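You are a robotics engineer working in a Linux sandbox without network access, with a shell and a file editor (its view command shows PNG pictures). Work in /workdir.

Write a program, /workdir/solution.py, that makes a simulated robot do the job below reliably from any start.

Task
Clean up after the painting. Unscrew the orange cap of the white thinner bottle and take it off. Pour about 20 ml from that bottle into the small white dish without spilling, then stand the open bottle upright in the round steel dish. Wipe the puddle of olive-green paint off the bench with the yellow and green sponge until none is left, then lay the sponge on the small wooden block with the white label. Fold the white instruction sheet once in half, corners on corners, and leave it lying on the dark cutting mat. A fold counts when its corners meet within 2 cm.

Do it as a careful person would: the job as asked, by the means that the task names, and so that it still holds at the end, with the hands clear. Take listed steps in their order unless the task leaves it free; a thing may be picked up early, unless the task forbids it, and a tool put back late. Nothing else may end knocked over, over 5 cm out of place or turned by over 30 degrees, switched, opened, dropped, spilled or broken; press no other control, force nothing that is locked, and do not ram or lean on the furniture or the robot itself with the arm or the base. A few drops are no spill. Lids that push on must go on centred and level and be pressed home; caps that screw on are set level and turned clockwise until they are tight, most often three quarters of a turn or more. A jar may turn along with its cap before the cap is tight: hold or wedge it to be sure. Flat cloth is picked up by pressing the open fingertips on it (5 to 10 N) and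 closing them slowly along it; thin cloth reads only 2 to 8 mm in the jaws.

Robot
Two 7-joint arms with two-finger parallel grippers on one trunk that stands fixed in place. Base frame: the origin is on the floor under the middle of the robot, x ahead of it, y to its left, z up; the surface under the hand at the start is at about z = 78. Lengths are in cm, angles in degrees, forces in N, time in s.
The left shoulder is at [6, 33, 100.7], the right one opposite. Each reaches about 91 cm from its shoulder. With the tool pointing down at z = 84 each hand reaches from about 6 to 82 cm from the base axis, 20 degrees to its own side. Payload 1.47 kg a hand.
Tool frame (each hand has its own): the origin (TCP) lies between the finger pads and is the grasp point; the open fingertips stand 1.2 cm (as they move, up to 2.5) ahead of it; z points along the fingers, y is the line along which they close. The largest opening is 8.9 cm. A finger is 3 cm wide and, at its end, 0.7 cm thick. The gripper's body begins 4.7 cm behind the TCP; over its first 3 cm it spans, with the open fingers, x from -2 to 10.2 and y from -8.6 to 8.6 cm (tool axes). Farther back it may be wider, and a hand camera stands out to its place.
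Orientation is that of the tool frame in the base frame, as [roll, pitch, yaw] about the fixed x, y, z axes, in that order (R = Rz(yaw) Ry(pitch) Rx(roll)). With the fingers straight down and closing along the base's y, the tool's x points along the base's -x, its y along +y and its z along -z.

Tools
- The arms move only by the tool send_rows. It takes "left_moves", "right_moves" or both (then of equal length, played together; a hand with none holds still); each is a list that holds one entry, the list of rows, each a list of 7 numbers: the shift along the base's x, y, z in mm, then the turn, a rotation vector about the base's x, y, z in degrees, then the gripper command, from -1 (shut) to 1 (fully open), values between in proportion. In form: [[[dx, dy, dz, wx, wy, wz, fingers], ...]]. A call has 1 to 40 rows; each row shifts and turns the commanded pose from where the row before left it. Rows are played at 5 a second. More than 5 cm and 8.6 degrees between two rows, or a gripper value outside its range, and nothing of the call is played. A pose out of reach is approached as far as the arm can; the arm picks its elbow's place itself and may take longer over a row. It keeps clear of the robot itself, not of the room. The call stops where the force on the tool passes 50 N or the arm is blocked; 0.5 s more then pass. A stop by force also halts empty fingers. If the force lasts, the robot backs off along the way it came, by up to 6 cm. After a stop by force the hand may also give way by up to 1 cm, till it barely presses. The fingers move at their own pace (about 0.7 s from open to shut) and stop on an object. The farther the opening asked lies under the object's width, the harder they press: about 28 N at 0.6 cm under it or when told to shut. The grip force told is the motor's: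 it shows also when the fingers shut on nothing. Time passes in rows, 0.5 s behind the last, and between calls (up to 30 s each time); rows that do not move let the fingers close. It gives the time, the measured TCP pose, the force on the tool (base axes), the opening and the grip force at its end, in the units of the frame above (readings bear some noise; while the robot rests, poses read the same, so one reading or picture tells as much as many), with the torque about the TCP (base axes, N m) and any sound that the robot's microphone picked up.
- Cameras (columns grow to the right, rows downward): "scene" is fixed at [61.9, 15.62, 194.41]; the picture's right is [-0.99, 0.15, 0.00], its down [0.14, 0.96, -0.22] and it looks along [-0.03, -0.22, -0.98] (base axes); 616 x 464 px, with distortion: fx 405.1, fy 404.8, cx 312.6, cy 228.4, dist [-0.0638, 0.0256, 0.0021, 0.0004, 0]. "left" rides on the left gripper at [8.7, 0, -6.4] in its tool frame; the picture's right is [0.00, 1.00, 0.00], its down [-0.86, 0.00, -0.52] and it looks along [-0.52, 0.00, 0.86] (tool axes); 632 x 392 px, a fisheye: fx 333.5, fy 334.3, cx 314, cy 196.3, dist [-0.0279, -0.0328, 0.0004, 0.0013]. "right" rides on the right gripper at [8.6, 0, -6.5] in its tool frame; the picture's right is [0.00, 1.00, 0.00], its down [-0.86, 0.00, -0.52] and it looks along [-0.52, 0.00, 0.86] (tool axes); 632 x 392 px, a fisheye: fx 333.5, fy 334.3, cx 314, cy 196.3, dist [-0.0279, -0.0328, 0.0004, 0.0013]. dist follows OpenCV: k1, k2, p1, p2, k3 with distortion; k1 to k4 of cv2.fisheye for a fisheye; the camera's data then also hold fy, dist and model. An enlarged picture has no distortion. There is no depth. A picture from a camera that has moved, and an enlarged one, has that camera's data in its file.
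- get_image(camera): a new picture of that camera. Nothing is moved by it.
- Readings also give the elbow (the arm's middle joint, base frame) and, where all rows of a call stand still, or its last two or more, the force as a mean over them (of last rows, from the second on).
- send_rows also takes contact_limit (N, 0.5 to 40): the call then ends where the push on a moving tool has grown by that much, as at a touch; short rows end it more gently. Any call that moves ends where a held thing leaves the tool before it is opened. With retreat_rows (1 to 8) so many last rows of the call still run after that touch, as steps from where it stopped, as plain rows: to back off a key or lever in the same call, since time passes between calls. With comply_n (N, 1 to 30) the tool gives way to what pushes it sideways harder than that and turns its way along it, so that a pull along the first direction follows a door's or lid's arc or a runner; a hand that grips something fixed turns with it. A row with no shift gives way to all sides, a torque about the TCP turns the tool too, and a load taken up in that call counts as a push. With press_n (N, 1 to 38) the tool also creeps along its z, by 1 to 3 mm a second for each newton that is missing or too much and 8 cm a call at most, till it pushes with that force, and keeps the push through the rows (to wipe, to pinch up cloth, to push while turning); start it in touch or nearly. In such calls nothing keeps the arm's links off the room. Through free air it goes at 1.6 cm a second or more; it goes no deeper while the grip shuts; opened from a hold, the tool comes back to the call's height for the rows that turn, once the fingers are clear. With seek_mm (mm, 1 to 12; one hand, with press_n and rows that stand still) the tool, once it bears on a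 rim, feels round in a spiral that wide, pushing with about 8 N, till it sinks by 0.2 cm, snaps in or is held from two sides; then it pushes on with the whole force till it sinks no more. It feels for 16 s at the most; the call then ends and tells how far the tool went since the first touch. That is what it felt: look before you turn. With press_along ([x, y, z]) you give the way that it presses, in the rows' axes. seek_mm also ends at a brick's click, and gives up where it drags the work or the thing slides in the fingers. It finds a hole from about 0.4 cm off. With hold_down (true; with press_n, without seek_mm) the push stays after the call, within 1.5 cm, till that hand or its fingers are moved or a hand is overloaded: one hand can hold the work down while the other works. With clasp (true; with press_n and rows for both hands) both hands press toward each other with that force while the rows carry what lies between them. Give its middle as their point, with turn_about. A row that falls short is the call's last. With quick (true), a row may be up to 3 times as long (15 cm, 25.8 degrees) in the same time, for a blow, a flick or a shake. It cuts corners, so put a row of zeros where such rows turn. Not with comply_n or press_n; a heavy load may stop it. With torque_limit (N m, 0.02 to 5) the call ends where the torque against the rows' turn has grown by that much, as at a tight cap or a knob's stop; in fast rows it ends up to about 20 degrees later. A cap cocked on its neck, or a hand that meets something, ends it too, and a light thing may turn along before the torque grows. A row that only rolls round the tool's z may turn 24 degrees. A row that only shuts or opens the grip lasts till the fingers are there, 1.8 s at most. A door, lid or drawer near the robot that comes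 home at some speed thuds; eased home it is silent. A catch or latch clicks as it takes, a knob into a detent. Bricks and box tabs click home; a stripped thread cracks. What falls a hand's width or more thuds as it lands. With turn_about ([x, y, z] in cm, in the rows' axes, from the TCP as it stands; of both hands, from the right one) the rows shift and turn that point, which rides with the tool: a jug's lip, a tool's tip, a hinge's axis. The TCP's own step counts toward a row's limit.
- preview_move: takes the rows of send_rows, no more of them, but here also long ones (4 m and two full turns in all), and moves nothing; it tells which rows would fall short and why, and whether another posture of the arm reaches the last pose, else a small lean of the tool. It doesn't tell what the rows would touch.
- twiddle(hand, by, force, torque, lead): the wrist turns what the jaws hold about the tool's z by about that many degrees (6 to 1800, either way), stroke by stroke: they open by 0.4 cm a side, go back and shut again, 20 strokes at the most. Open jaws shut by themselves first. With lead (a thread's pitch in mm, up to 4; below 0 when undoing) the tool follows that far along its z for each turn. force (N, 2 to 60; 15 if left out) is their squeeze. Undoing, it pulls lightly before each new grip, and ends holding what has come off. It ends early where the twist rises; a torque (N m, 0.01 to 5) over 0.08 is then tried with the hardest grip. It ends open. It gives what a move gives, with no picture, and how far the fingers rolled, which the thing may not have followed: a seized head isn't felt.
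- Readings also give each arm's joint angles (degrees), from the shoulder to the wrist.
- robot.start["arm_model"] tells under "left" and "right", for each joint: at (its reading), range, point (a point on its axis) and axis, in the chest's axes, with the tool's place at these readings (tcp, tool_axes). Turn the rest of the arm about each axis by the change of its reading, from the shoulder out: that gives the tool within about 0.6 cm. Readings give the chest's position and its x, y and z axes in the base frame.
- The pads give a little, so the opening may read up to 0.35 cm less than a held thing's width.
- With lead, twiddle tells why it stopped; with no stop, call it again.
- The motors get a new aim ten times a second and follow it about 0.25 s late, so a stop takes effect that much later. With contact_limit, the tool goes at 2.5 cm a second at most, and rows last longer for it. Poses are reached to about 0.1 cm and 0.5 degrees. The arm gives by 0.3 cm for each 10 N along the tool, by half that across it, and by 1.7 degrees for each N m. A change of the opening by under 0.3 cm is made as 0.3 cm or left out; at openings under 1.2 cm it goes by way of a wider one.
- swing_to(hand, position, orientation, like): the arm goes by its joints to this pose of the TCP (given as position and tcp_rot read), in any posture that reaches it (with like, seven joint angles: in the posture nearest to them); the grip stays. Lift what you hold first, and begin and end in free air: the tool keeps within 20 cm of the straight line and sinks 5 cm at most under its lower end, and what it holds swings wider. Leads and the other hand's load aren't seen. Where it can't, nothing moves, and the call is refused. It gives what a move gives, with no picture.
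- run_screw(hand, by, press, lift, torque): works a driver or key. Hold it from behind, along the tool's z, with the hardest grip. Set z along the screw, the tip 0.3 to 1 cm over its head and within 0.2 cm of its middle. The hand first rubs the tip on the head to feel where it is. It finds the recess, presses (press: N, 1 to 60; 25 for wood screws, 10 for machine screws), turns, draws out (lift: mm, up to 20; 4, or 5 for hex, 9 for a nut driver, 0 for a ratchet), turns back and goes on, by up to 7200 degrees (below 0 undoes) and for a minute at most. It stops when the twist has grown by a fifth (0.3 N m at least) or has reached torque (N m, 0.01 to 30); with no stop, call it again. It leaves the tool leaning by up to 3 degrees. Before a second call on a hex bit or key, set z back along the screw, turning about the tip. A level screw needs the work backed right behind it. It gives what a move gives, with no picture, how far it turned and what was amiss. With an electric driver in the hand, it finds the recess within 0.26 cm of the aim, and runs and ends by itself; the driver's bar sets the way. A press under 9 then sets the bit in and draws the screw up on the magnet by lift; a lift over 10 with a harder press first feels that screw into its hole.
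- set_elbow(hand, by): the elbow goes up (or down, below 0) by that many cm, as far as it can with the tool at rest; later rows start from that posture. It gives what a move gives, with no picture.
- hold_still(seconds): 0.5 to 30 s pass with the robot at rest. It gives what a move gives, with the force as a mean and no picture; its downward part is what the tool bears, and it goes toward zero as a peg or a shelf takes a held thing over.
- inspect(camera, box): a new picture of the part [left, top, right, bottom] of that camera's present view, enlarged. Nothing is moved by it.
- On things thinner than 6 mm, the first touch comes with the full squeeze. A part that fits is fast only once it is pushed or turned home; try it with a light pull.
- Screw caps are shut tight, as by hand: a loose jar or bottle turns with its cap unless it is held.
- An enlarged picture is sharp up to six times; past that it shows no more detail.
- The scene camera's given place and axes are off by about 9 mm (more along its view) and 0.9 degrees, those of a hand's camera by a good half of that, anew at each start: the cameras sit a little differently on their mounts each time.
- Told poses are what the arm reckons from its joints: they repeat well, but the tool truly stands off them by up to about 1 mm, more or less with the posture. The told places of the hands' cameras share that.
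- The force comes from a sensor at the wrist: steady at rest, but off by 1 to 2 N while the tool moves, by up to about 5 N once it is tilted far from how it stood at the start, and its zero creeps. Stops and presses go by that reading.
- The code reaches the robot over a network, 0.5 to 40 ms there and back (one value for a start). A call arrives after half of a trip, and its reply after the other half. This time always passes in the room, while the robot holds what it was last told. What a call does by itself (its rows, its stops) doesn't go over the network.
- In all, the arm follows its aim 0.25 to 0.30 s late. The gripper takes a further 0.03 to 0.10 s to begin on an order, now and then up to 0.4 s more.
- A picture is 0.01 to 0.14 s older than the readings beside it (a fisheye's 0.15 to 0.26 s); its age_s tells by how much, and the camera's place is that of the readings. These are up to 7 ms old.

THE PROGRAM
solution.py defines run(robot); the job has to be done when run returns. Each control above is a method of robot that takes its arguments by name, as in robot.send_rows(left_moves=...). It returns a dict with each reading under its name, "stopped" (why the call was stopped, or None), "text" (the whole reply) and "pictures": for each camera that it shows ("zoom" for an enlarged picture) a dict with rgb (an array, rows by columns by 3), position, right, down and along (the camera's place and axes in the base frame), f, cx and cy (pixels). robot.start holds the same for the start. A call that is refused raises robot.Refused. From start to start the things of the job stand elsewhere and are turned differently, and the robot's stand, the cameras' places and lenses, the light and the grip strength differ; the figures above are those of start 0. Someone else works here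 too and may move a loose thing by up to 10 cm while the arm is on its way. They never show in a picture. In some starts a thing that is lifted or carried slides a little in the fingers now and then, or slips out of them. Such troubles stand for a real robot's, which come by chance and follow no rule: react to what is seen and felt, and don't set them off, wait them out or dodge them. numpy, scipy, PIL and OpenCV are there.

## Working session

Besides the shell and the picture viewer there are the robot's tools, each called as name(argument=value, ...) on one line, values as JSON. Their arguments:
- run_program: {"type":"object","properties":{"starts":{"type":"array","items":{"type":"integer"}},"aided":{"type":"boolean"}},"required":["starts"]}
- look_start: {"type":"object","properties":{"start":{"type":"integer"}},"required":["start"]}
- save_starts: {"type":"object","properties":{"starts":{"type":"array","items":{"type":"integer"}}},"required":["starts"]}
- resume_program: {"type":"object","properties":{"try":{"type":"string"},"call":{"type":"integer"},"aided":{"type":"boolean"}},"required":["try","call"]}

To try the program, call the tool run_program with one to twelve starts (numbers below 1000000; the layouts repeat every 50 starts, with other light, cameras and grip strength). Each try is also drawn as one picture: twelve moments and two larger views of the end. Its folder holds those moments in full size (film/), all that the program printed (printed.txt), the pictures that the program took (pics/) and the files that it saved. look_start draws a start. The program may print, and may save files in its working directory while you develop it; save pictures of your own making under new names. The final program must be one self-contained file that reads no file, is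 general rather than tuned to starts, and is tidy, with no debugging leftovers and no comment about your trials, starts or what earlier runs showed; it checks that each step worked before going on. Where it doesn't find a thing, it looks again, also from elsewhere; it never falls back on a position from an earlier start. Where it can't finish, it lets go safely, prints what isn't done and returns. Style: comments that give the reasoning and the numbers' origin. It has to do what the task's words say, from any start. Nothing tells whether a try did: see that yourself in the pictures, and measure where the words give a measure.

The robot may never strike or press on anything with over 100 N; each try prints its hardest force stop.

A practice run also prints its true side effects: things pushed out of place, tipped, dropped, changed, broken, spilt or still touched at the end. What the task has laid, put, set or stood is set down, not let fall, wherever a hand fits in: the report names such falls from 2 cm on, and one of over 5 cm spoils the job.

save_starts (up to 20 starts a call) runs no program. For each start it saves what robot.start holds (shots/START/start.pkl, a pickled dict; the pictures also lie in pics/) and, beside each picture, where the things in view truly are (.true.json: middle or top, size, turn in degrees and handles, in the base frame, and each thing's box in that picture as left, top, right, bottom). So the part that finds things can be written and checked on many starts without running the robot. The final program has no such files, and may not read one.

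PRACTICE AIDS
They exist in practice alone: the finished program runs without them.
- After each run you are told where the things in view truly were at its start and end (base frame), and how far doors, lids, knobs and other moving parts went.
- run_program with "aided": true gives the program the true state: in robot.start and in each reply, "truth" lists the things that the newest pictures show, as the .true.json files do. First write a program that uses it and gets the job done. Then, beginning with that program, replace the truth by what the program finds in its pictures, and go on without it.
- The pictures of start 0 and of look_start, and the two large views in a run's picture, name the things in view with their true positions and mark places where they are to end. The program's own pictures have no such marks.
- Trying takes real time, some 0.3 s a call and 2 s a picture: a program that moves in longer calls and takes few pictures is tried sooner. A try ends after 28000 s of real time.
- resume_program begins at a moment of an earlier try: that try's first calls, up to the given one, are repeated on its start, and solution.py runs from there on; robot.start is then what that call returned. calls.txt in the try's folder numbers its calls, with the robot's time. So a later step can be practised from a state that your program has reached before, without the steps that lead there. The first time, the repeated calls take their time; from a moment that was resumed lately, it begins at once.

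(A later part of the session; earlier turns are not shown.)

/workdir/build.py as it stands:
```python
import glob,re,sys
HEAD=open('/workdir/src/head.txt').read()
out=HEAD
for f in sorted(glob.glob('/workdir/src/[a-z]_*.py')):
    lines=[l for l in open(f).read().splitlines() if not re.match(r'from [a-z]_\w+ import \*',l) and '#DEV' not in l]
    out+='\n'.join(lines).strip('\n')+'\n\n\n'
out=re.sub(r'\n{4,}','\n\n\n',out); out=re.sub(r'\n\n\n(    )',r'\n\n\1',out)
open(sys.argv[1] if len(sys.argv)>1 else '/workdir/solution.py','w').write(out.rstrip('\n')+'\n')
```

```bash
cd /workdir; python build.py; sed -n 1,620p solution.py
```

```text
"""Cleans up after the painting: opens the thinner bottle, pours 20 ml, stands the bottle in the
steel dish, wipes up the paint, lays the sponge on the block and folds the instruction sheet.

Lengths are in cm and angles in degrees, in the robot's base frame. All places come from the two
hand cameras, whose mounts are first fitted to marks on the bench. Each thing is looked at again just
before a hand goes to it, since it may have been moved, and each carried thing is felt for after every
call, since it may slip. A step that can't be finished raises Trouble; the hands are then cleared.
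"""
import time
from contextlib import suppress
from functools import cached_property
from itertools import product

import cv2
import numpy as np
from scipy import ndimage
from scipy.optimize import least_squares, minimize
from scipy.spatial.transform import Rotation

X, Y, Z = np.eye(3)


class Trouble(Exception):
    """A step can't be finished; the text says why."""


class Slipped(Trouble):
    """A carried thing has left the fingers."""


# ------------------------------------------------------------------ geometry

def heading(degrees):
    """The level unit vector with that azimuth."""
    return np.array([np.cos(np.radians(degrees)), np.sin(np.radians(degrees)), 0.0])


def azimuth(vector):
    return float(np.degrees(np.arctan2(vector[1], vector[0])))


def wrap(degrees, period=360):
    return (degrees + period / 2) % period - period / 2


def at(point, z):
    """The point's x and y at height z."""
    return np.array([point[0], point[1], z], float)


def apart(a, b):
    """The level distance of two points."""
    return float(np.hypot(a[0] - b[0], a[1] - b[1]))


def ramp(value, low, high):
    """0 at `low`, 1 at `high`, and level beyond them."""
    return np.clip((value - low) / (high - low), 0, 1)


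def matrix(turn):
    """The matrix of a rotation vector in degrees."""
    return Rotation.from_rotvec(np.radians(turn)).as_matrix()


def turn_of(rot):
    return np.degrees(Rotation.from_matrix(rot).as_rotvec())


def pointing(camera, lean=0.0, toward=None):
    """The tool pointing down with its camera on the side of azimuth `camera`, then leant so
    that the fingers point `lean` degrees off the vertical toward an azimuth (the camera's)."""
    tilt = np.cross(heading(camera if toward is None else toward), Z) * lean
    return matrix(tilt) @ matrix(Z * camera) @ np.diag([1.0, -1.0, -1.0])


def tilt_and_camera(rot):
    """Undoes `pointing`: the lean as a rotation vector, and the camera's azimuth."""
    axis = np.cross(-Z, rot[:, 2])
    size = np.linalg.norm(axis)
    tilt = axis / max(size, 1e-9) * np.degrees(np.arctan2(size, -rot[2, 2]))
    return tilt, azimuth(matrix(-tilt) @ rot[:, 0])


def tip_ahead(width):
    """How far the fingertips stand ahead of the TCP: they swing forward as they close."""
    return float(np.interp(width, [0, 5, 7, 7.7, 8.36, 8.9], [2.6, 2.35, 1.95, 1.75, 1.52, 1.3]))


def vantage(target, distance, rot):
    """The pose from which a hand's camera sees the target at that distance, 23 degrees off the
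    fingers' line: a little above the picture's middle, where the fingers don't hide it."""
    sight = rot @ np.array([-np.sin(np.radians(23)), 0, np.cos(np.radians(23))])
    return target - sight * distance - rot @ np.array([8.7, 0, -6.4]), rot


# ------------------------------------------------------------------- cameras

# The bench's wood as log(red/green), log(blue/green) and log(green), for a camera with no cast.
WOOD = np.array([0.33, -0.41, 4.5])


class View:
    """A picture with its camera. `mount` corrects the camera's told place: a shift (cm) and a
    turn (degrees), both in the camera's own axes. `tone` is how that camera shows the bench."""

    def __init__(self, picture, mount=np.zeros(6), tone=WOOD):
        self.picture, self.tone = picture, tone
        self.rgb = np.ascontiguousarray(picture["rgb"], np.uint8)
        told = np.array([picture["right"], picture["down"], picture["along"]], float).T
        self.position = np.array(picture["position"], float) + told @ mount[:3]
        self.axes = told @ matrix(mount[3:])
        self.f = picture["f"]
        self.scale = np.array([picture["f"], picture.get("fy", picture["f"])])
        self.middle = np.array([picture["cx"], picture["cy"]])
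        self.fisheye = picture["dist"] if picture.get("model") == "fisheye" else None

    def bend(self, angle):
        k = self.fisheye
        return angle * (1 + k[0] * angle ** 2 + k[1] * angle ** 4 + k[2] * angle ** 6 + k[3] * angle ** 8)

    def project(self, points):
        """Pixels of base-frame points; far outside the picture where the lens doesn't see them."""
        local = (np.asarray(points, float) - self.position) @ self.axes
        off = np.hypot(local[..., 0], local[..., 1]) + 1e-9
        angle = np.arctan2(off, local[..., 2])
        seen = angle < 1.1
        angle = np.minimum(angle, 1.1)
        radius = np.where(seen, np.tan(angle) if self.fisheye is None else self.bend(angle), 9.0)
        return local[..., :2] * (radius / off)[..., None] * self.scale + self.middle

    def rays(self, pixels):
        flat = (np.asarray(pixels, float) - self.middle) / self.scale
        radius = np.hypot(flat[..., 0], flat[..., 1]) + 1e-9
        if self.fisheye is None:
            angle = np.arctan(radius)
        else:
            table = np.linspace(0, 1.25, 500)
            angle = np.interp(radius, self.bend(table), table)
        local = np.concatenate([flat * (np.sin(angle) / radius)[..., None], np.cos(angle)[..., None]], -1)
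        return local @ self.axes.T

    def on_level(self, pixels, z):
        """Where the pixels' rays meet the level z."""
        rays = self.rays(pixels)
        return self.position + rays * ((z - self.position[2]) / rays[..., 2])[..., None]

    def sample(self, image, points):
        """The image's values at a two-dimensional array of base-frame points."""
        pixels = self.project(points).astype(np.float32)
        return cv2.remap(image, pixels[..., 0], pixels[..., 1], cv2.INTER_LINEAR)

    @cached_property
    def usable(self):
        """1 where the picture shows the room, 0 in the lens's black corners and on the fingers."""
        if self.fisheye is None:
            return np.ones(self.rgb.shape[:2], np.float32)
        rgb = cv2.blur(self.rgb, (5, 5))
        # In dim light the sponge is as dark as they are, but it has twice as much green as red.
        dark = ((rgb.max(-1) < 45) & (rgb[..., 1] < 1.5 * rgb[..., 0] + 2)).astype(np.uint8)
        _, labels = cv2.connectedComponents(cv2.morphologyEx(dark, cv2.MORPH_OPEN, np.ones((7, 7))))
        rim = np.unique(np.r_[labels[-1], labels[:, 0], labels[:, -1]])
        return 1 - cv2.dilate(np.isin(labels, rim[rim > 0]).astype(np.float32), np.ones((7, 7)))

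    @cached_property
    def logs(self):
        red, green, blue = np.moveaxis(np.log(cv2.GaussianBlur(self.rgb.astype(np.float32), (0, 0), 0.8) + 4), -1, 0)
        return np.dstack([red - green, blue - green, green])

    @cached_property
    def tints(self):
        """Redness, warmth and light, free of the camera's cast and gain. Shade and glare move a
        colour along the line from wood to grey; redness is measured across that line."""
        red, blue, light = np.moveaxis((self.logs - self.tone + WOOD).astype(np.float32), -1, 0)
        return red + 0.55 * blue, red - blue, light - WOOD[2].astype(np.float32)


# --------------------------------------------------------------------- hands

OPEN = 8.9
AT_REST = [-15, -30, -12, 126, -6, 84, -25]  # a parked arm's joints, with the elbow over the line to the wrist
NEAREST = [20.0, -np.inf, -np.inf]  # the bench begins here, and closer in the arms can't fold enough
CLEAR = 98.0  # at this height the fingers pass 4 cm over the bottle, the tallest thing on the bench


class Hand:
    """One arm with its gripper and camera. Both hands share `state`, the newest readings."""

    def __init__(self, robot, state, side):
        self.robot, self.state, self.side = robot, state, side
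        self.sign = 1 if side == "left" else -1
        self.shoulder = np.array([6.0, 33.0 * self.sign, 100.7])
        self.opening = OPEN
        self.carrying = False
        self.held_width = 0.0
        self.mount, self.tone = np.zeros(6), WOOD
        self.first_sight = View(state["pictures"][side]), self.pos, self.rot

    def call(self, name, **arguments):
        reply = getattr(self.robot, name)(**arguments)
        self.state.update(reply)
        if self.carrying and ("left the" in (reply.get("stopped") or "") or not self.presses(self.held_width, 0.9)):
            self.carrying = False
            raise Slipped(f"it slipped out of the {self.side} hand")
        return reply

    def reading(self, name):
        return np.array(self.state[f"{self.side}_{name}"], float)

    @property
    def pos(self):
        return self.reading("position")

    @property
    def rot(self):
        return Rotation.from_euler("xyz", self.reading("tcp_rot"), degrees=True).as_matrix()

    @property
    def width(self):
        return float(self.reading("gripper_width"))

    @property
    def loaded(self):
        """Whether the jaws press on anything at all, be it at another width than they took it."""
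        return self.width > 1 and self.reading("gripper_force") >= 1.5

    def outward(self, point):
        """The azimuth from the shoulder to the point."""
        return azimuth(np.asarray(point) - self.shoulder)

    def reaches(self, point):
        """Pointing down, the tool gets 71 cm from its shoulder, and the robot keeps it 14 cm from the
        other one, with the camera standing out by 10 cm; the rest is margin."""
        return apart(point, self.shoulder) <= 67 and apart(point, self.shoulder * [1, -1, 1]) >= 25

    def moves(self, rows):
        """Rows of six numbers as send_rows takes them, with the jaws' command added."""
        jaw = float(np.clip(2 * self.opening / OPEN - 1, -1, 1))
        return {f"{self.side}_moves": [[[*map(float, row), jaw] for row in rows]]}

    def send(self, rows, **options):
        """Plays rows of six numbers; returns why they were stopped, or None."""
        for first in range(0, len(rows), 40):
            stopped = self.call("send_rows", **self.moves(rows[first:first + 40]), **options)["stopped"]
            if stopped:
                return stopped
        return None

    def path(self, poses, step=3.5, turn=8.0, **options):
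        """Straight lines through (position, orientation) poses, `step` cm and `turn` degrees a row."""
        pos, rot, rows = self.pos, self.rot, []
        for next_pos, next_rot in poses:
            shift, swing = next_pos - pos, turn_of(next_rot @ rot.T)
            count = int(max(np.linalg.norm(shift) / step, np.linalg.norm(swing) / turn)) + 1
            rows += [[*(10 * shift / count), *(swing / count)]] * count
            pos, rot = next_pos, next_rot
        return self.send(rows, **options)

    def move(self, pos, rot=None, **options):
        return self.path([(pos, self.rot if rot is None else rot)], **options)

    def shift(self, by, **options):
        return self.move(self.pos + by, **options)

    def travel(self, pos, rot, step=3.5, turn=8.0):
        """A straight move that turns the way round that the last joint allows: its stop lies
        where the camera faces the arm's own shoulder, so the camera never passes that side."""
        start = self.pos
        (tilt0, camera0), (tilt1, camera1) = tilt_and_camera(self.rot), tilt_and_camera(rot)
        by_joint = self.outward(start) + self.sign * self.reading("joint angles")[6]
        camera0 = by_joint + wrap(camera0 - by_joint)
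        camera1 = self.outward(pos) + wrap(camera1 - self.outward(pos))
        count = int(max(np.linalg.norm(pos - start) / step,
                        np.hypot(camera1 - camera0, np.linalg.norm(tilt1 - tilt0)) / turn) * 1.03) + 1
        poses = [(start + (pos - start) * part,
                  matrix(tilt0 + (tilt1 - tilt0) * part) @ pointing(camera0 + (camera1 - camera0) * part))
                 for part in np.linspace(0, 1, count + 1)[1:]]
        self.path(poses, step=step, turn=turn)
        self.arrive(pos, rot)

    def arrive(self, pos, rot):
        """Checks that a pose in free air was reached, and makes up a shortfall once."""
        for last in (False, True):
            if np.linalg.norm(self.pos - pos) < 0.5 and np.linalg.norm(turn_of(rot @ self.rot.T)) < 2:
                return
            if last:
                raise Trouble(f"the {self.side} hand can't get to {np.round(pos)}")
            self.move(pos, rot, step=2.0)

    def rise(self, z, **options):
        if self.pos[2] < z - 0.5:
            self.move(at(self.pos, z), **options)

    def grip(self, opening, rows=1, **options):
        """Drives the jaws to that opening and returns the one they came to."""
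        self.opening = opening
        self.send([np.zeros(6)] * rows, **options)
        return self.width

    def presses(self, width, slack):
        """Whether the jaws press on something of about that width. The force drops for a moment
        when a thing only slides in them, so a low reading counts only if it stays low."""
        for _ in range(2):
            if abs(self.width - width) < slack and self.reading("gripper_force") < 1.5:
                self.state.update(self.robot.hold_still(seconds=0.5))
        return abs(self.width - width) < slack and self.reading("gripper_force") >= 1.5

    def hold(self, opening, width):
        """Closes on a thing of that width; true if the jaws then have it."""
        self.held_width = self.grip(opening)
        self.carrying = self.presses(width, 0.5)
        return self.carrying

    def release(self, opening):
        self.carrying = False
        self.grip(opening)

    def touch(self, depth, limit=3.0):
        """Sinks by up to `depth`; true if it met something."""
        return "force" in (self.shift(-Z * depth, step=0.4, contact_limit=limit) or "")

    def picture(self, name, **arguments):
        # A picture is up to 0.26 s old: without a pause it shows the arm still settling.
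        time.sleep(0.4)
        pictures = self.call(name, camera=self.side, **arguments)["pictures"]
        return View(pictures.get("zoom") or pictures[self.side], self.mount, self.tone)

    def look(self):
        return self.picture("get_image")

    def zoom(self, point, radius):
        """An enlarged picture of what lies within `radius` cm of a point."""
        first, first_pos, first_rot = self.first_sight
        point = first_pos + first_rot @ self.rot.T @ (point - self.pos)
        height, width = first.rgb.shape[:2]
        half = min(np.arctan(radius / np.linalg.norm(point - first.position)) * first.f, height / 2)
        u, v = np.clip(first.project(point), half, [width - half, height - half])
        return self.picture("inspect", box=[int(u - half), int(v - half), int(u + half), int(v + half)])

    def park(self):
        """Out to its own side, clear of the other arm's work and high above the bench. With every
        move the posture drifts, toward a low elbow or a joint's stop, so it is also set back here."""
        self.rise(CLEAR)
        home = np.array([34.0, 50.0 * self.sign, 108.0])
        if self.reading("joint angles")[5] > 0:
            self.travel(home, pointing(0))
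        else:  # the wrist has gone over to its other side, from where no straight move gets there
            self.rise(home[2])
        if np.abs(self.reading("joint angles") - AT_REST).max() > 10:
            with suppress(self.robot.Refused):
                self.call("swing_to", hand=self.side, position=home.tolist(), orientation=[180, 0, 0], like=AT_REST)


def shift_both(left, right, by):
    """Both hands go the same way together, half a cm a row."""
    count = min(int(np.linalg.norm(by) / 0.5) + 1, 40)
    rows = [np.r_[10 * by / count, 0, 0, 0]] * count
    left.call("send_rows", **left.moves(rows), **right.moves(rows))


# ------------------------------------------- maps of the bench, and the cameras' mounts

BENCH = 78.0  # its height, as given


class Plan:
    """A picture redrawn as a map of the level z, `cell` cm a pixel; rows go along x, columns along y."""

    def __init__(self, view, middle, half, z, cell):
        half = np.broadcast_to(half, 2)
        self.origin, self.cell, self.z = np.asarray(middle[:2]) - half, cell, z
        rows, columns = np.mgrid[:int(2 * half[0] / cell), :int(2 * half[1] / cell)]
        self.points = self.place(rows, columns)
        self.pixels = view.project(self.points).astype(np.float32)
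        self.rgb = self.draw(view.rgb)
        self.seen = self.draw(view.usable) > 0.99

    def draw(self, image):
        return cv2.remap(image, self.pixels[..., 0], self.pixels[..., 1], cv2.INTER_LINEAR)

    def place(self, row, column):
        return np.stack(np.broadcast_arrays(self.origin[0] + row * self.cell,
                                            self.origin[1] + column * self.cell, self.z), -1)


def texture(plan):
    """The fine pattern of a map, free of shading."""
    grey = np.log(plan.rgb.astype(np.float32).sum(-1) + 30)
    return np.clip(cv2.GaussianBlur(grey, (0, 0), 1.0) - cv2.GaussianBlur(grey, (0, 0), 5), -0.08, 0.08)


def peak(score):
    """The row and column of an array's maximum, to a fraction of a pixel; None on its border."""
    row, column = np.unravel_index(np.argmax(score), score.shape)
    if not (0 < row < score.shape[0] - 1 and 0 < column < score.shape[1] - 1):
        return None
    lines = score[row - 1:row + 2, column], score[row, column - 1:column + 2]
    return np.array([row, column]) + [(a - c) / (2 * (a - 2 * b + c) - 1e-9) for a, b, c in lines]


def shared_marks(first, second, patch=14, search=22):
    """Pairs of places at which two maps show the same mark on the bench."""
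    (a, pattern_a, bare_a), (b, pattern_b, bare_b) = first, second
    both = cv2.erode((bare_a & bare_b).astype(np.uint8), np.ones((2 * patch + 1,) * 2), borderValue=0)
    reach = patch + search
    both[:reach], both[-reach:], both[:, :reach], both[:, -reach:] = 0, 0, 0, 0
    corners = cv2.goodFeaturesToTrack(pattern_a, 120, 0.001, 12, mask=both, blockSize=15)
    for column, row in [] if corners is None else corners[:, 0].astype(int):
        score = cv2.matchTemplate(pattern_b[row - reach:row + reach + 1, column - reach:column + reach + 1],
                                  pattern_a[row - patch:row + patch + 1, column - patch:column + patch + 1],
                                  cv2.TM_CCOEFF_NORMED)
        best = peak(score)
        if best is None or score.max() < 0.6:
            continue
        # Wood grain matches itself all along its run: only a peak that stands alone is a mark.
        rows, columns = np.indices(score.shape)
        if score[np.hypot(rows - best[0], columns - best[1]) > 5].max() < score.max() - 0.06:
            yield a.place(row, column), b.place(row + best[0] - search, column + best[1] - search)


def calibrate(shots):
    """Finds how the two hand cameras truly sit on their mounts. `shots` are (side, view) with the
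    hands turned different ways; with the right mounts, all put a mark at the same place."""
    maps = []
    for _, view in shots:
        plan = Plan(view, (50, 0), (32, 64), BENCH, 0.125)
        red, green, blue = np.moveaxis(cv2.blur(plan.rgb, (9, 9)).astype(float), -1, 0)
        near = np.linalg.norm(plan.points - view.position, axis=-1) < 62
        maps.append((plan, texture(plan), plan.seen & near & (red + green > 2.5 * blue)))
    groups = []
    for i in range(len(shots)):
        for j in range(i):
            pairs = np.array(list(shared_marks(maps[i], maps[j])))
            if len(pairs):
                groups.append([(shots[k][0], shots[k][1], shots[k][1].project(pairs[:, n]))
                               for n, k in enumerate((i, j))])

    def misses(mounts):
        mount = {"left": mounts[:6], "right": mounts[6:]}
        places = [[View(view.picture, mount[side]).on_level(pixels, BENCH) for side, view, pixels in group]
                  for group in groups]
        return np.concatenate([(a - b)[:, :2] for a, b in places])

    mounts = np.zeros(12)
    if not groups:
        raise Trouble("the cameras see no marks on the bench")
    # The mounts are off by about half a cm and half a degree: a weak pull toward zero.
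    for scale in (0.6, 0.25, 0.08):
        mounts = least_squares(lambda m: np.r_[misses(m).ravel(), 0.1 * m], mounts,
                               loss="cauchy", f_scale=scale).x
    return {"left": mounts[:6], "right": mounts[6:]}


# -------------------------------------------------------------- finding things

# Each test gives 0 to 1 for every pixel. Redness reads about 0.3 on the cap, 0.11 on the bench,
# 0.05 on the block, 0 on white and steel, -0.25 on paint and -0.65 on the sponge's green side;
# warmth about 0.73 on wood, 0.2 on steel and 0.1 on white; light 0 on wood and 0.85 on paper.

def orange(redness, warmth, light):
    return ramp(redness, 0.14, 0.25)


def grey(redness, warmth, light):
    return ramp(warmth, 0.58, 0.32) * ramp(redness, -0.2, -0.1)


def white(redness, warmth, light):
    return grey(redness, warmth, light) * ramp(light, -0.6, -0.15)


def cream_or_orange(redness, warmth, light):
    """The capped bottle; its white is warmer than the paper's by about 0.12."""
    cream = white(redness, warmth, light) * ramp(warmth, -0.08, 0.12)
    return np.maximum(cream, orange(redness, warmth, light))


def paper(redness, warmth, light):
    return ramp(warmth, 0.45, 0.2) * ramp(light, 0.2, 0.65)


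def green(redness, warmth, light):
    return ramp(redness, -0.28, -0.48)


def olive(redness, warmth, light):
    return ramp(redness, 0.0, -0.16) * ramp(warmth, 0.15, 0.35)


def tan(redness, warmth, light):
    return ramp(redness, 0.12, 0.04) * ramp(redness, -0.15, -0.05) * ramp(warmth, 0.3, 0.45)


def wood(redness, warmth, light):
    return ramp(np.abs(redness - 0.1), 0.12, 0.08) * ramp(warmth, 0.25, 0.4) * ramp(light, -1.2, -0.9)


def circle(radius, z):
    return np.array([at(radius * heading(angle), z) for angle in range(0, 360, 10)])


def oblong(length, width, z, corner=0.01):
    """A rectangle with rounded corners, its length along x."""
    ring = circle(corner, z)
    return ring + np.sign(circle(1, 0) + [1e-6, 1e-6, 0]) * [length / 2 - corner, width / 2 - corner, 0]


class Shape:
    """A convex thing as its level outlines, the top one first, and the test for its colour.
    A pose is (x, y, turn); `period` is the turn that leaves it the same, 0 if it is round.
    `least` is the outline contrast from which a match counts as the thing."""

    def __init__(self, name, colour, least, outlines, period=0):
        self.name, self.colour, self.least, self.outlines, self.period = name, colour, least, outlines, period
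        self.top = outlines[0][0, 2]
        self.radius = np.hypot(*outlines[0][:, :2].T).max()

    def raised(self, by):
        outlines = [outline + by * Z for outline in self.outlines]
        return type(self)(self.name, self.colour, self.least, outlines, self.period)

    def placed(self, pose, points=None):
        points = np.concatenate(self.outlines) if points is None else points
        return points @ matrix(Z * pose[2]).T + at(pose, 0)

    def silhouette(self, pose, view, count=64):
        """Points along its outline as the camera sees it, on the level of its top, and their normals."""
        rays = self.placed(pose) - view.position
        flat = view.position + rays * ((self.top - view.position[2]) / rays[:, 2])[:, None]
        hull = flat[cv2.convexHull(flat[:, :2].astype(np.float32), returnPoints=False)[:, 0]]
        hull = np.roll(hull, -np.argmax(hull @ heading(pose[2] + 33)), 0)
        hull = np.vstack([hull, hull[:1]])
        run = np.r_[0, np.cumsum(np.linalg.norm(np.diff(hull, axis=0), axis=1))]
        ring = np.stack([np.interp(np.linspace(0, run[-1], count + 1), run, column) for column in hull.T], -1)
        normals = np.cross(np.diff(ring, axis=0), Z)
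        return (ring[1:] + ring[:-1]) / 2, normals / np.linalg.norm(normals, axis=1)[:, None]

    def contrast(self, pose, view, image):
        """How much more it has its colour just inside the outline than just outside, and the
        share of the outline that is in sight."""
        edge, normals = self.silhouette(pose, view)
        gaps = np.array([0.06, 0.15, 0.3, 0.5])[:, None, None]
        inside, outside = (view.sample(image, edge + side * gaps * normals) for side in (-1, 1))
        seen = inside[..., 1] * outside[..., 1]
        return (seen * (inside[..., 0] - outside[..., 0])).sum() / (seen.sum() + 1), seen.mean()

    def images(self, views):
        return [np.dstack([self.colour(*view.tints), view.usable]).astype(np.float32) for view in views]

    def guesses(self, views, images, middle, half, count):
        """The best matches of its top face on the map that the views make together."""
        cell = 0.25
        rows, columns = np.mgrid[:int(2 * half[0] / cell), :int(2 * half[1] / cell)]
        points = np.dstack([middle[0] - half[0] + rows * cell, middle[1] - half[1] + columns * cell,
                            np.full(rows.shape, self.top)])
        total = np.zeros(rows.shape + (2,), np.float32)
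        for view, image in zip(views, images):
            weight = (30 / np.linalg.norm(points - view.position, axis=-1)) ** 2
            total += view.sample(image * image[..., 1:], points) * weight[..., None]
        level = np.where(total[..., 1] > 0.05, total[..., 0] / (total[..., 1] + 1e-6), 0.3).astype(np.float32)
        size = int((self.radius + 1.5) / cell)
        turns = np.arange(0, max(self.period, 1), 10 if self.radius < 10 else 3)
        scores = []
        for turn in turns:
            face = np.zeros((2 * size + 1,) * 2, np.uint8)
            corners = self.placed((0, 0, turn), self.outlines[0])[:, 1::-1] / cell + size
            cv2.fillPoly(face, [np.round(corners * 16).astype(np.int32)], 1, shift=4)
            border = cv2.dilate(face, cv2.getStructuringElement(cv2.MORPH_ELLIPSE, (9, 9))) - face
            scores.append(cv2.filter2D(level, -1, face / face.sum() - border / border.sum()))
        best, turn = np.max(scores, 0), turns[np.argmax(scores, 0)]
        peaks = np.argwhere((best == ndimage.maximum_filter(best, 13)) & (best > max(0.15, 0.5 * best.max())))
        peaks = sorted(map(tuple, peaks), key=lambda index: -best[index])[:count]
        return [np.r_[points[index][:2], turn[index]] for index in peaks]

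    def fit(self, views, images, pose):
        """The pose near a guess that fits the views best, and its contrast. Near views count more."""
        weights = [self.contrast(pose, view, image)[1] for view, image in zip(views, images)]
        used = [(view, image, weight / np.sum((at(pose, self.top) - view.position) ** 2))
                for view, image, weight in zip(views, images, weights) if weight > 0.55]
        used = sorted(used, key=lambda entry: -entry[2])[:5]
        if not used:
            return pose, 0.0
        steps = np.diag([0.3, 0.3, 20 / self.radius])[:3 if self.period else 2]

        def cost(change):
            return -np.average([self.contrast(pose + change @ steps, view, image)[0] for view, image, _ in used],
                               weights=[weight for *_, weight in used])

        result = minimize(cost, np.zeros(len(steps)), method="Nelder-Mead", options={
            "initial_simplex": np.vstack([np.zeros(len(steps)), np.eye(len(steps))]), "xatol": 0.04, "fatol": 1})
        return pose + result.x @ steps, -result.fun

    def matches(self, views, middle, half, count=4):
        """Its likely poses within `half` of a middle, with their contrasts, the best first."""
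        images = self.images(views)
        half = np.broadcast_to(half, 2) + self.radius
        found = [self.fit(views, images, pose) for pose in self.guesses(views, images, middle, half, count)]
        return sorted(found, key=lambda match: -match[1])


class Lying(Shape):
    """The bottle on its side. It may lie on the white sheet, so the search starts from the orange
    of its cap, 5.7 cm from its middle, and tries all turns about that."""

    def guesses(self, views, images, middle, half, count):
        def contrast(pose):
            return sum(np.prod(self.contrast(pose, view, image)) for view, image in zip(views, images))

        cap = LOOSE_CAP.raised(self.top - LOOSE_CAP.top)
        caps = [pose for pose, score in cap.matches(views, middle, half, count) if score > 0.25]
        return [max((at(pose - 5.7 * heading(turn), turn) for turn in range(0, 360, 6)), key=contrast) for pose in caps]


# Sizes and heights are in cm, as measured on the things. The least contrasts are about two thirds
# of what the thing gives from 40 cm away; bright steel gives little, as it mirrors the bench.
CAP = Shape("cap", orange, 0.45, [circle(1.27, 89.9), circle(1.3, 88.5)])
LOOSE_CAP = Shape("loose cap", orange, 0.35, [circle(1.27, 79.45), circle(1.3, BENCH)])
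PROFILE = np.array([[-5.5, 2.2, 0], [2.9, 2.2, 0], [6.4, 1.3, 0], [6.4, -1.3, 0], [2.9, -2.2, 0], [-5.5, -2.2, 0]])
FALLEN = Lying("fallen bottle", cream_or_orange, 0.22,
               [PROFILE @ matrix(X * roll) + 80.2 * Z for roll in range(0, 180, 30)], 360)
```

```bash
cd /workdir; sed -n 620,1120p solution.py
```

```text
               [PROFILE @ matrix(X * roll) + 80.2 * Z for roll in range(0, 180, 30)], 360)
DISH = Shape("white dish", white, 0.33, [circle(3.38, 80.25), circle(2.4, BENCH)])
STEEL = Shape("steel dish", grey, 0.2, [circle(5.45, 82.15)])
SPONGE = Shape("sponge", green, 0.33, [oblong(9.3, 6.3, 81.2, 0.8), oblong(9.3, 6.3, 80.6, 0.8)], 180)
LABEL = Shape("block's label", white, 0.35, [oblong(7.0, 2.8, 79.75)], 180)
BLOCK = Shape("block", tan, 0.08, [oblong(14.0, 10.0, 79.75)], 180)  # faint on the bench, so found by its label
SHEET = Shape("sheet", paper, 0.33, [oblong(29.7, 21.0, 78.2)], 180)


def tone_of(views):
    """How a camera shows the bench: the median of its wood-coloured pixels."""
    logs = np.concatenate([view.logs[view.usable > 0][::7] for view in views])
    return np.median(logs[(logs[:, 0] > 0.15) & (logs[:, 1] < -0.2)], axis=0)


# ---------------------------------------------------------- what stands where

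ALL_BENCH = (48, 0), (28, 56)  # the middle and the half sides of what the hands reach

# What each thing takes up: half length, half width, corner radius and top.
BOTTLE, LOAD = "the open bottle", "what a hand had to put down"
ROOM_TAKEN = {BOTTLE: (0, 0, 2.2, 91.0), LOAD: (0, 0, 5, 90.0), CAP: (0, 0, 2.2, 89.9), LOOSE_CAP: (0, 0, 1.3, 79.5),
              FALLEN: (6, 2.2, 0, 82.4), DISH: (0, 0, 3.4, 80.3), STEEL: (0, 0, 5.5, 82.2),
              SPONGE: (4.2, 2.7, 0.5, 81.2), BLOCK: (7, 5, 0, 79.8), SHEET: (14.85, 10.5, 0, 78.4)}


def hand_points(pos, rot, width):
    """Points on the gripper's outside, after its given sizes: fingers, knuckles, body and camera."""
    side, tip = width / 2, tip_ahead(width)
    finger = (side, tip), (side + 0.8, tip), (side + 1.5, -2.0), (3.9 + 0.38 * width, -3.5), (6.3 + 0.26 * width, -5.0)
    half = [(x, y, z) for x in (-1.5, 1.5) for y, z in finger]
    half += [(x, y, -7.0) for x in (-3.8, 0, 3.8) for y in (0, 3.0, 6.0)]
    half += [(x, 2.0, z) for x in (7.0, 10.2) for z in (-4.7, -8.0)]
    return pos + np.vstack([half, np.multiply(half, [1, -1, 1])]) @ rot.T


def arm_points(shoulder, pos, rot):
    """Points along the wrist and the lower forearm, which reach about 7 cm round them. The wrist
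    is 24.7 cm behind the TCP, and the forearm joins it 7.6 cm off the tool's axis."""
    wrist = pos - 24.7 * rot[:, 2]
    elbow = (shoulder + wrist) / 2 + 15 * Z
    side = np.cross(rot[:, 2], np.cross(elbow - wrist, rot[:, 2]))
    joint = wrist + 7.6 * side / np.linalg.norm(side)
    return np.array([wrist + 9 * rot[:, 2], wrist, joint, joint + 0.2 * (elbow - joint), joint + 0.4 * (elbow - joint)])


class Room:
    """Where the things are, as last seen, and where the bench is bare."""

    def __init__(self):
        self.poses, self.lookalikes, self.taken = {}, {}, dict(ROOM_TAKEN)
        self.bench = self.bare = self.puddle = None

    def map_bench(self, views):
        """The bench is bare where most of the views show wood."""
        plans = [Plan(view, (48, 0), (32, 62), BENCH, 0.5) for view in views]
        votes = sum(plan.seen * plan.draw(wood(*view.tints)) for plan, view in zip(plans, views))
        self.bench = plans[0].points
        bare = votes > 0.5 * sum(plan.seen for plan in plans) + 0.01
        self.bare = ndimage.binary_closing(bare, np.ones((3, 3)))  # closes the joints between planks

    def find_puddle(self, views):
        """The puddle is the largest patch that most of the views show as olive."""
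        plans = [Plan(view, (48, 0), (32, 62), BENCH, 0.5) for view in views]
        paint = sum(plan.seen * plan.draw(olive(*view.tints)) for plan, view in zip(plans, views))
        paint = ndimage.binary_opening(paint > 0.5 * sum(plan.seen for plan in plans) + 0.01, np.ones((3, 3)))
        labels, count = ndimage.label(paint)
        self.puddle = self.bench[labels == 1 + np.argmax(np.bincount(labels[paint] - 1))] if count else None

    def level(self, pose):
        """The height of what a thing at that place lies on."""
        return BLOCK.top if BLOCK in self.poses and self.gaps(BLOCK, at(pose, 0)) < 0 else BENCH

    def matches(self, shape, views, area):
        """As Shape.matches, but what gets carried about is also looked for on the block."""
        if shape not in (CAP, LOOSE_CAP, FALLEN, SPONGE):
            return shape.matches(views, *area)
        found = [(pose, score) for level in (BENCH, BLOCK.top)
                 for pose, score in shape.raised(level - BENCH).matches(views, *area) if self.level(pose) == level]
        return sorted(found, key=lambda match: -match[1])

    def block_at(self, label, views):
        """The block's pose and contrast. The label lies across one end of it, 5 cm from its middle.
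        The block's tan tells which end; where little of it shows, the way it lay before does."""
        images, ends = BLOCK.images(views), []
        for view, image in zip(views, images):
            image[..., 1] *= 1 - green(*view.tints)  # what a sponge in the hand hides isn't seen
        for side in -90, 90:
            pose = at(label + 5 * heading(label[2] + side), label[2] + side)
            contrasts, shares = np.transpose([BLOCK.contrast(pose, *pair) for pair in zip(views, images)])
            contrast = contrasts @ shares / (shares.sum() + 1e-6)
            as_before = np.cos(np.radians(pose[2] - self.poses[BLOCK][2])) if BLOCK in self.poses else 0
            ends.append((contrast + 0.1 * as_before, pose, contrast))
        return max(ends, key=lambda end: end[0])[1:]

    def learn(self, shape, views, area=ALL_BENCH):
        """Searches the views for a thing; true if it is there."""
        sought = LABEL if shape is BLOCK else shape
        matches = [(pose, score) for pose, score in self.matches(sought, views, area)
                   if pose[0] > 17  # nearer in, it is a part of the robot
                   and all(apart(pose, other) > 4 for other in self.lookalikes.get(shape, []))
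                   and (shape is not BLOCK or self.block_at(pose, views)[1] > BLOCK.least)]
        if not matches or matches[0][1] < sought.least:
            return False
        pose = matches[0][0]
        # Whatever else resembles it at the first sight of it is not to be taken for it later on.
        self.lookalikes.setdefault(shape, [other for other, score in matches
                                           if score > 0.75 * sought.least and apart(other, pose) > 7])
        self.poses[shape] = self.block_at(pose, views)[0] if shape is BLOCK else pose
        return True

    def refind(self, shape, views):
        """Looks for a thing where it was, then as far round as someone may have moved it (10 cm and a
        margin). The block's label is 5 cm further out."""
        if shape not in self.poses:
            return self.learn(shape, views)
        return any(self.learn(shape, views, (self.poses[shape], half)) for half in
                   ((7, 17) if shape is BLOCK else (1.5, 12)))

    def gaps(self, shape, points):
        """The level distance of points from a thing's outline; below 0 over it."""
        *half, radius, _ = self.taken[shape]
        pose = self.poses[shape]
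        out = np.abs((points - at(pose, 0)) @ matrix(Z * pose[2]))[..., :2] - half
        return np.linalg.norm(np.maximum(out, 0), axis=-1) + np.minimum(out.max(-1), 0) - radius

    def clearance(self, points, without=()):
        """How near a set of points, or each of an array of sets, comes to any thing but those named."""
        nearest = np.inf
        for shape in self.poses:
            if shape not in without:
                gaps, over = self.gaps(shape, points), points[..., 2] - self.taken[shape][3]
                nearest = np.minimum(nearest, np.where(over > 0, np.hypot(np.maximum(gaps, 0), over), gaps).min(-1))
        return nearest

    def highest(self, points, margin, without=()):
        """The highest top within `margin` of the points, seen from above."""
        return max([BENCH] + [self.taken[shape][3] for shape in self.poses
                              if shape not in without and self.gaps(shape, points).min() < margin])

    def free_spot(self, radius, cost, without=()):
        """The cheapest spot with that much bare bench round it, or else nearly that much."""
        free = self.bare.copy()
        for shape in self.poses.keys() & without:
            free |= self.gaps(shape, self.bench) < 1.5
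        for shape in self.poses.keys() - without:
            free &= self.gaps(shape, self.bench) > 0
        # The floor looks like the bench, so keep behind the line that the things stand on.
        free &= self.bench[..., 0] > min(pose[0] for pose in self.poses.values()) - 2
        room = ndimage.distance_transform_edt(free) * 0.5
        costs = cost(self.bench) + 10 * np.maximum(radius - room, 0) + np.where(room > radius - 1.5, 0, np.inf)
        if not np.isfinite(costs.min()):
            raise Trouble("there is no free place on the bench")
        return self.bench[np.unravel_index(np.argmin(costs), costs.shape)]


# ------------------------------------------------- the bottle's mouth and the dish

MOUTH, NECK = 0.97, 1.075  # the neck's inner and outer radius, measured on enlarged pictures


def find_mouth(view, pos, rot):
    """Fits the open mouth, dark inside its white ring. `pos` is where it is expected, and the x
    of `rot` the bottle's axis; it may have slid and tipped in the plane of x and z, as between
    jaws. Returns its middle and axes, or None if it isn't there."""
    light = cv2.GaussianBlur(view.logs[..., 2], (0, 0), 1.0)
    ring = circle(1, 0)[:, [2, 0, 1]]
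    flanks = np.array([[-depth, side, 0] for depth in np.arange(0.3, 1.4, 0.15) for side in (-1, 1)])

    def placed(change):
        return pos + rot @ change[:3], rot @ matrix(Y * change[3])

    def steps(middles, axes, gap):
        """The steps in light at the mouth's edge and at the neck's flanks. A shadow inside
        the neck can pass for the edge, but the flanks don't go with it."""
        def brightness(points):
            return view.sample(light, np.atleast_2d(middles)[:, None] + points @ axes.T)
        edge = brightness(ring * (MOUTH + gap)) - brightness(ring * (MOUTH - 2 * gap))
        sides = brightness(flanks * [1, NECK - 1.5 * gap, 1]) - brightness(flanks * [1, NECK + 1.5 * gap, 1])
        return np.array([np.clip(edge, -0.2, 0.3).mean(1), 0.7 * np.clip(np.abs(sides), 0, 0.3).mean(1)])

    def refine(start):
        return minimize(lambda change: -sum(steps(*placed(change), gap).sum() for gap in (0.02, 0.045)), start,
                        method="Nelder-Mead", options={"xatol": 0.01, "fatol": 1, "initial_simplex": np.vstack(
                            [start, start + np.diag([0.1, 0.05, 0.05, 2])])})

    shifts = np.mgrid[-1.6:1.61:0.16, -0.2:0.21:0.1, -1.2:1.21:0.06].reshape(3, -1).T
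    tips = np.arange(-15, 16, 5)
    scores = np.array([steps(pos + shifts @ rot.T, rot @ matrix(Y * tip), 0.05).sum(0) for tip in tips])
    tip, shift = np.unravel_index(np.argmax(scores), scores.shape)
    near, far = refine(np.zeros(4)), refine(np.r_[shifts[shift], tips[tip]])
    # The bottle mostly stays put, so a slide has to fit better by a margin.
    found = placed(far.x if -far.fun > -1.05 * near.fun else near.x)
    return found if steps(*found, 0.045)[0, 0] > 0.17 else None  # a clear edge gives the full 0.3


# The dish's inside, measured likewise: depths under the rim and the radii there. It holds 51 ml.
WALL_DEPTH, WALL_RADIUS = [0.0, 1.66, 1.89], [3.24, 2.75, 2.1]


def volume_at(depth):
    """The ml in the dish when the surface lies that deep under the rim."""
    depths = np.linspace(min(depth, WALL_DEPTH[-1]), WALL_DEPTH[-1], 60)
    return float(np.mean(np.pi * np.interp(depths, WALL_DEPTH, WALL_RADIUS) ** 2) * (depths[-1] - depths[0]))


def find_rim(view, pose):
    """The middle of the dish's rim. Its size in the picture gives its distance, so that the
    thinner's depth is measured against the rim itself."""
    warmth = view.tints[1]  # it rises from the white rim to the wood outside
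    rays, radii = circle(1, 0), np.linspace(3.0, 3.75, 76)
    middle = at(pose, DISH.top)
    points = middle + rays[:, None] * radii[:, None]
    rise = np.diff(cv2.blur(view.sample(warmth, points), (3, 1)), axis=1)
    inside = view.sample(view.usable, points).min(1) > 0.99
    sharp = inside & (rise.max(1) > 0.035)
    if sharp.sum() < 12:
        return None
    edge = (points[np.arange(len(rays)), rise.argmax(1)] + rays * 0.005)[sharp]
    x, y, radius = least_squares(lambda c: np.hypot(edge[:, 0] - c[0], edge[:, 1] - c[1]) - c[2],
                                 [*middle[:2], DISH.radius], loss="cauchy", f_scale=0.02).x
    return view.position + (np.array([x, y, DISH.top]) - view.position) * DISH.radius / radius


DEPTHS = np.arange(0.12, 2.2, 0.01)  # past the floor's depth they run in across the floor


def wall_tint(view, rim, away):
    """Green over red down the dish's wall, for a fan of directions that the bottle doesn't hide."""
    radii = np.interp(DEPTHS, [*WALL_DEPTH, 2.2], [*WALL_RADIUS, 1.2])
    rays = np.array([heading(away + turn) for turn in range(-110, 111, 4)])
    points = rim + rays[:, None] * radii[:, None] - Z * np.minimum(DEPTHS, WALL_DEPTH[-1])[:, None]
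    return np.ma.array(view.sample(-view.logs[..., 0], points), mask=view.sample(view.usable, points) < 0.99)


def poured(tint, empty):
    """The ml in the dish. The thinner is nearly clear, but tints what lies under it by 0.02 to
    0.15 against the empty dish; its edge is where a quarter of the strongest tint sets in."""
    change = np.ma.median(tint - empty, axis=0).filled(0)
    change = ndimage.median_filter(change - np.median(change[DEPTHS < 0.35]), 7)
    if change.max() < 0.018:
        return 0.0
    dry = np.flatnonzero(change[:np.argmax(change)] < max(change.max() / 4, 0.009))
    return volume_at(DEPTHS[dry[-1]]) if len(dry) else 0.0


# --------------------------------------------------------------------- the job

# Where the hands meet, and the way the right one points there: well to the left of its forearm,
# as in pouring. In line with the forearm, the wrist could go over to its other side.
MEETING, APPROACH = np.array([52.0, 12.0, 98.0]), 90.0
ON_CAP = MEETING + 7.1 * Z  # the left hand there, with the right one 5.5 cm above the bottle's bottom
WAITING = np.array([42.0, -25.0, 108.0])  # the right hand on its way to and from there
BOTTLE_HEIGHT = 11.6  # without its cap
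DOSE = 20.0  # ml
# The openings that the jaws read on the bottle's body, cap and neck, and on the sponge. That is held
# across its narrow side and squeezed by a quarter: a harder grip pops it out.
BODY_WIDTH, CAP_WIDTH, NECK_WIDTH, SPONGE_WIDTH = 4.35, 2.56, 2.05, 4.6
SPONGE_BEARS = 81.8  # the TCP's height when the held sponge meets the bench; squeezed, it bulges by 0.5 cm
ANY_SIDE = range(0, 360, 15)  # for the camera, where a thing is round


def plan_wipe(paint, rooms, end):
    """Picks a turn of the hand and landing places, as cells of 0.25 cm, that bring the paint under
    the sponge. `rooms` tells for each turn where the sponge may go, `end` which part of it to use:
    one end or the other (1, -1), or the middle (0)."""
    plans = []
    for camera, allowed in rooms.items():
        along, across = np.tensordot(matrix(-Z * camera)[:2, :2], np.mgrid[-22:23, -22:23] / 4, 1)
        inset = np.minimum(4.5 - np.abs(along), 3.0 - np.abs(across))  # the sponge bears on 9 by 6 cm
        favour = ramp(np.abs(along), 1, 2.7) + 0.02 * end * along if end else -0.05 * np.abs(along)
        uptake = np.sqrt(np.clip(inset, 0, 3)) * (1 + favour)  # paint is taken up best well inside the outline
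        rest, stops = paint.copy(), []
        while len(stops) < 4:
            gain = cv2.filter2D(rest, -1, uptake, borderType=cv2.BORDER_CONSTANT) * allowed
            stop = np.unravel_index(np.argmax(gain), gain.shape)
            if gain[stop] < 0.01:
                break
            stops.append(stop)
            landing = np.zeros_like(rest)
            landing[stop] = 1
            rest = rest * (cv2.filter2D(landing, -1, 1.0 * (inset > 0), borderType=cv2.BORDER_CONSTANT) < 0.5)
        plans.append((rest.sum() / paint.sum() * 20 + len(stops) + abs(camera - 45) / 300, camera, allowed, stops))
    return min(plans, key=lambda plan: plan[0])[1:]


class Job:

    def __init__(self, robot):
        state = dict(robot.start)
        self.left, self.right = Hand(robot, state, "left"), Hand(robot, state, "right")
        self.room = Room()
        self.cap_fell = False
        self.mouth = np.array([BOTTLE_HEIGHT - 5.5, 0.0, 0.0]), np.eye(3)  # place and axes in the right tool's frame

    def other(self, hand):
        return self.right if hand is self.left else self.left

    # ---- looking

    def survey(self):
        """Looks over the bench from three sides with each hand, fits the cameras and finds the things."""
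        hands = self.left, self.right
        shots = [(hand.side, hand.first_sight[0]) for hand in hands]
        for hand in hands:
            hand.travel(np.array([33.0, 28.0 * hand.sign, 112.0]), pointing(-170 * hand.sign))
            shots.append((hand.side, hand.look()))
        for hand in hands:
            for pos, rot in (([42.0, 10.0 * hand.sign, 110.0], pointing(-90 * hand.sign)),
                             ([40.0, 22.0 * hand.sign, 110.0], pointing(0, 31))):
                hand.travel(np.array(pos), rot)
                shots.append((hand.side, hand.look()))
            hand.park()
        mounts = calibrate(shots)
        views = []
        for hand in hands:
            own = [view for side, view in shots if side == hand.side]
            hand.mount, hand.tone = mounts[hand.side], tone_of(own)
            views += [View(view.picture, hand.mount, hand.tone) for view in own]
        self.room.map_bench(views)
        self.room.find_puddle(views)
        for shape in CAP, DISH, STEEL, SPONGE, BLOCK, SHEET:
            self.room.learn(shape, views)

    def look_around(self):
        """New views of the bench, taken by the hands that are free."""
        views = []
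        for hand in self.left, self.right:
            if not hand.carrying:
                for y in 44.0, 24.0, 4.0:
                    hand.travel(np.array([37.0, y * hand.sign, 112.0]), pointing(0, 25))
                    views.append(hand.look())
                hand.park()
        return views

    def place_of(self, shape):
        """The thing's pose; if it hasn't been seen yet, it is looked for from other places."""
        if shape not in self.room.poses and not self.room.learn(shape, self.look_around()):
            raise Trouble(f"the {shape.name} can't be found")
        return self.room.poses[shape]

    def spot(self, hand, shape):
        """Finds the thing anew from where the hand is; failing that, from higher up on either side."""
        old, pos, rot = at(self.room.poses[shape], 108), at(hand.pos, 108), hand.rot
        if self.room.refind(shape, [hand.look()]):
            return self.room.poses[shape]
        hand.rise(108)
        views = []
        for camera in hand.outward(old) + np.array([70, -70]):
            # A load leaves the camera a strip of the bench only 11 cm deep, so it steps across the old place.
            stops = [(np.maximum(old + step * heading(camera), NEAREST), pointing(camera)) for step in (-13, -4, 5)]
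            for stop in stops if hand.carrying else [(pos, pointing(camera, 8))]:
                hand.travel(*stop)
                views.append(hand.look())
        if not self.room.refind(shape, views):
            raise Trouble(f"the {shape.name} is no longer where it was")
        hand.travel(pos, rot)
        return self.room.poses[shape]

    # ---- taking and setting down

    def roomiest(self, hand, pos, cameras, opening, without):
        """Of the given sides for the camera, the one that leaves the gripper most room. Among
        roomy ones, that which keeps the last joint nearest to the middle of its range."""
        def merit(camera):
            room = self.room.clearance(hand_points(pos, pointing(camera), opening), without)
            twist = abs(wrap(camera - hand.outward(pos)))
            return min(room, 2.5) - twist / 180 - 10 * (twist > 165)
        return pointing(max(cameras, key=merit))

    def take(self, hand, shape, z, opening, squeeze, width, cameras):
        """Takes a thing from above. z is the TCP's height for it on the bench; the jaws come with
        `opening`, are driven to `squeeze` and should stop at `width`; `cameras` gives the sides that
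        the camera may be on for a pose. False if the thing lies out of that hand's reach."""
        hover = max(shape.top + 6.5, 94.0)
        for _ in range(5):
            pose = self.place_of(shape)
            if not hand.reaches(pose):
                hand.rise(CLEAR)
                return False
            rot = self.roomiest(hand, at(pose, z), cameras(pose), opening, [shape])
            hand.opening = opening
            if apart(hand.pos, pose) > 2:
                hand.rise(CLEAR)
                hand.travel(at(pose, CLEAR), rot)
            hand.travel(at(pose, hover), rot)
            seen = self.spot(hand, shape)
            if apart(seen, pose) > 1.5 or shape.period and abs(wrap(seen[2] - pose[2], shape.period)) > 10:
                continue
            grasp = at(seen, z + self.room.level(seen) - BENCH)
            hand.travel(at(seen, hover - 2), self.roomiest(hand, grasp, cameras(seen), opening, [shape]))
            if not hand.move(grasp, step=0.5, contact_limit=4) and hand.hold(squeeze, width):
                return True
            hand.release(opening)
            hand.move(at(seen, hover), step=2)
        raise Trouble(f"the {shape.name} can't be gripped")

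    def set_down(self, hand, spot, z, slack, opening):
        """Lowers the load till it bears and lets go. It should bear at height z, or up to `slack` higher
        if it has slid in the fingers. If it doesn't, it is lifted again, and the result is false."""
        hand.move(at(spot, min(hand.pos[2], z + 5)), step=2)
        touched = hand.touch(hand.pos[2] - z + 1.5, limit=2.5)
        if not touched or not -1.0 < hand.pos[2] - z < slack:
            hand.shift(Z * 5, step=2)
            return False
        hand.release(opening)
        hand.shift(Z * 3, step=1.5)
        hand.rise(CLEAR)
        return True

    def carry(self, hand, spot, rot, underside, shape):
        """Carries a load, whose underside hangs that far under the TCP, just over what is in its way."""
        way = np.linspace(hand.pos, at(spot, hand.pos[2]), 40)
        z = self.room.highest(way, shape.radius + 3, [shape]) + 2.5 + underside
        for pos in way[::4]:
            while self.room.clearance(hand_points(at(pos, z), rot, hand.width), [shape]) < 5 and z < CLEAR:
                z += 1
        hand.rise(z, step=2)
        hand.travel(at(spot, max(z, hand.pos[2])), rot, step=2.5, turn=6)

    def put_on_bench(self, hand, shape, z, opening, room, cameras, cost):
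        """Sets the load down on the cheapest spot with that much room round it, and parks the hand."""
        # Bearing too high at a second place means that it has slid; by 4 cm, anything has left the fingers.
        for slack in 1.3, 4.0, 4.0:
            spot = self.room.free_spot(room, cost, [shape])
            rot = self.roomiest(hand, at(spot, z), cameras, opening, [shape])
            self.carry(hand, spot, rot, z - BENCH, shape)
            if self.set_down(hand, spot, z, slack, opening):
                self.room.poses[shape] = at(spot, azimuth(rot[:, 0]))
                return hand.park()
            self.room.bare &= np.linalg.norm(self.room.bench - spot, axis=-1) > room  # something has been put there
        raise Trouble(f"the {shape.name} can't be set down")

    def between_hands(self, shape):
        """The cost of spots that both hands should reach well, near to where the thing lies."""
        def cost(points):
            spans = [np.linalg.norm((points - hand.shoulder)[..., :2], axis=-1) for hand in (self.left, self.right)]
            near = np.linalg.norm(points[..., :2] - self.room.poses[shape][:2], axis=-1)
            return near + 5 * np.maximum(np.max(spans, 0) - 61, 0) + 5 * np.maximum(28 - np.min(spans, 0), 0)
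        return cost

    def despite_slips(self, step, shape):
        """Does a step that takes a thing up, and begins it anew when the thing slips out."""
        for _ in range(4):
            try:
                return step()
            except Slipped:
                self.clear_hands()
                for lost in shape, LOAD:  # it may have bounced anywhere
                    self.room.poses.pop(lost, None)
        raise Trouble(f"the {shape.name} keeps slipping out of the fingers")

    def sideways(self, point):
        """The azimuth in which the right hand comes in level to a point: the wrist, 27 cm behind,
        has to stay 35 cm from the shoulder."""
        span = apart(point, self.right.shoulder)
        cosine = np.clip((span ** 2 + 27 ** 2 - 35 ** 2) / (2 * 27 * span), -1, 1)
        return self.right.outward(point) + np.degrees(np.arccos(cosine))

    def unload(self, hand):
        """Stands what the hand holds on a free spot to its own side, out of the way of the later work."""
        spot = self.room.free_spot(7, lambda points: np.linalg.norm(points[..., :2] - [48, 52 * hand.sign], axis=-1))
        # Held from the side, the bottle is leant by 14 degrees to keep the wrist off the bench; it topples at 26.
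        rot = hand.rot if hand.rot[2, 2] < -0.9 else pointing(self.sideways(spot), 76)
        hand.rise(CLEAR + 8)  # a bottle that hangs by its neck then passes over the dishes
        hand.travel(at(spot, hand.pos[2]), rot, step=2.5, turn=5)
        hand.touch(hand.pos[2] - BENCH)
        self.room.poses[LOAD] = at(spot, 0)

    def clear(self, hand):
        """Opens and parks a hand; what it still holds is set down first."""
        hand.carrying = False
        if hand.loaded:
            self.unload(hand)
        if hand.pos[2] < CLEAR + 9:
            hand.release(OPEN)
            hand.shift(-5 * hand.rot[:, 2], step=2)
        hand.park()

    def clear_hands(self):
        """Clears an empty hand first, so that it is out of the other's way."""
        left, right = self.left, self.right
        if left.loaded and right.loaded and np.linalg.norm(left.pos - right.pos) < 9:  # both are on the bottle
            (left if right.carrying else right).release(OPEN)
        for hand in sorted((left, right), key=lambda hand: hand.loaded):
            self.clear(hand)

    # ---- the bottle

    def bring_bottle(self):
        """The right hand moves the bottle into the left one's reach."""
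        right, grip = self.right, 85.9  # the fingers on the straight part, the cap 0.7 cm under the palm
        self.left.park()
        if not self.take(right, CAP, grip, 7.5, 0, BODY_WIDTH, lambda pose: ANY_SIDE):
            raise Trouble("the bottle is out of reach")
        self.put_on_bench(right, CAP, grip, 7.5, 5, ANY_SIDE, self.between_hands(CAP))

    def bottle_has_fallen(self):
        """If the bottle's place isn't known, it is looked for both standing and lying."""
        if CAP not in self.room.poses and FALLEN not in self.room.poses:
            views = self.look_around()
```

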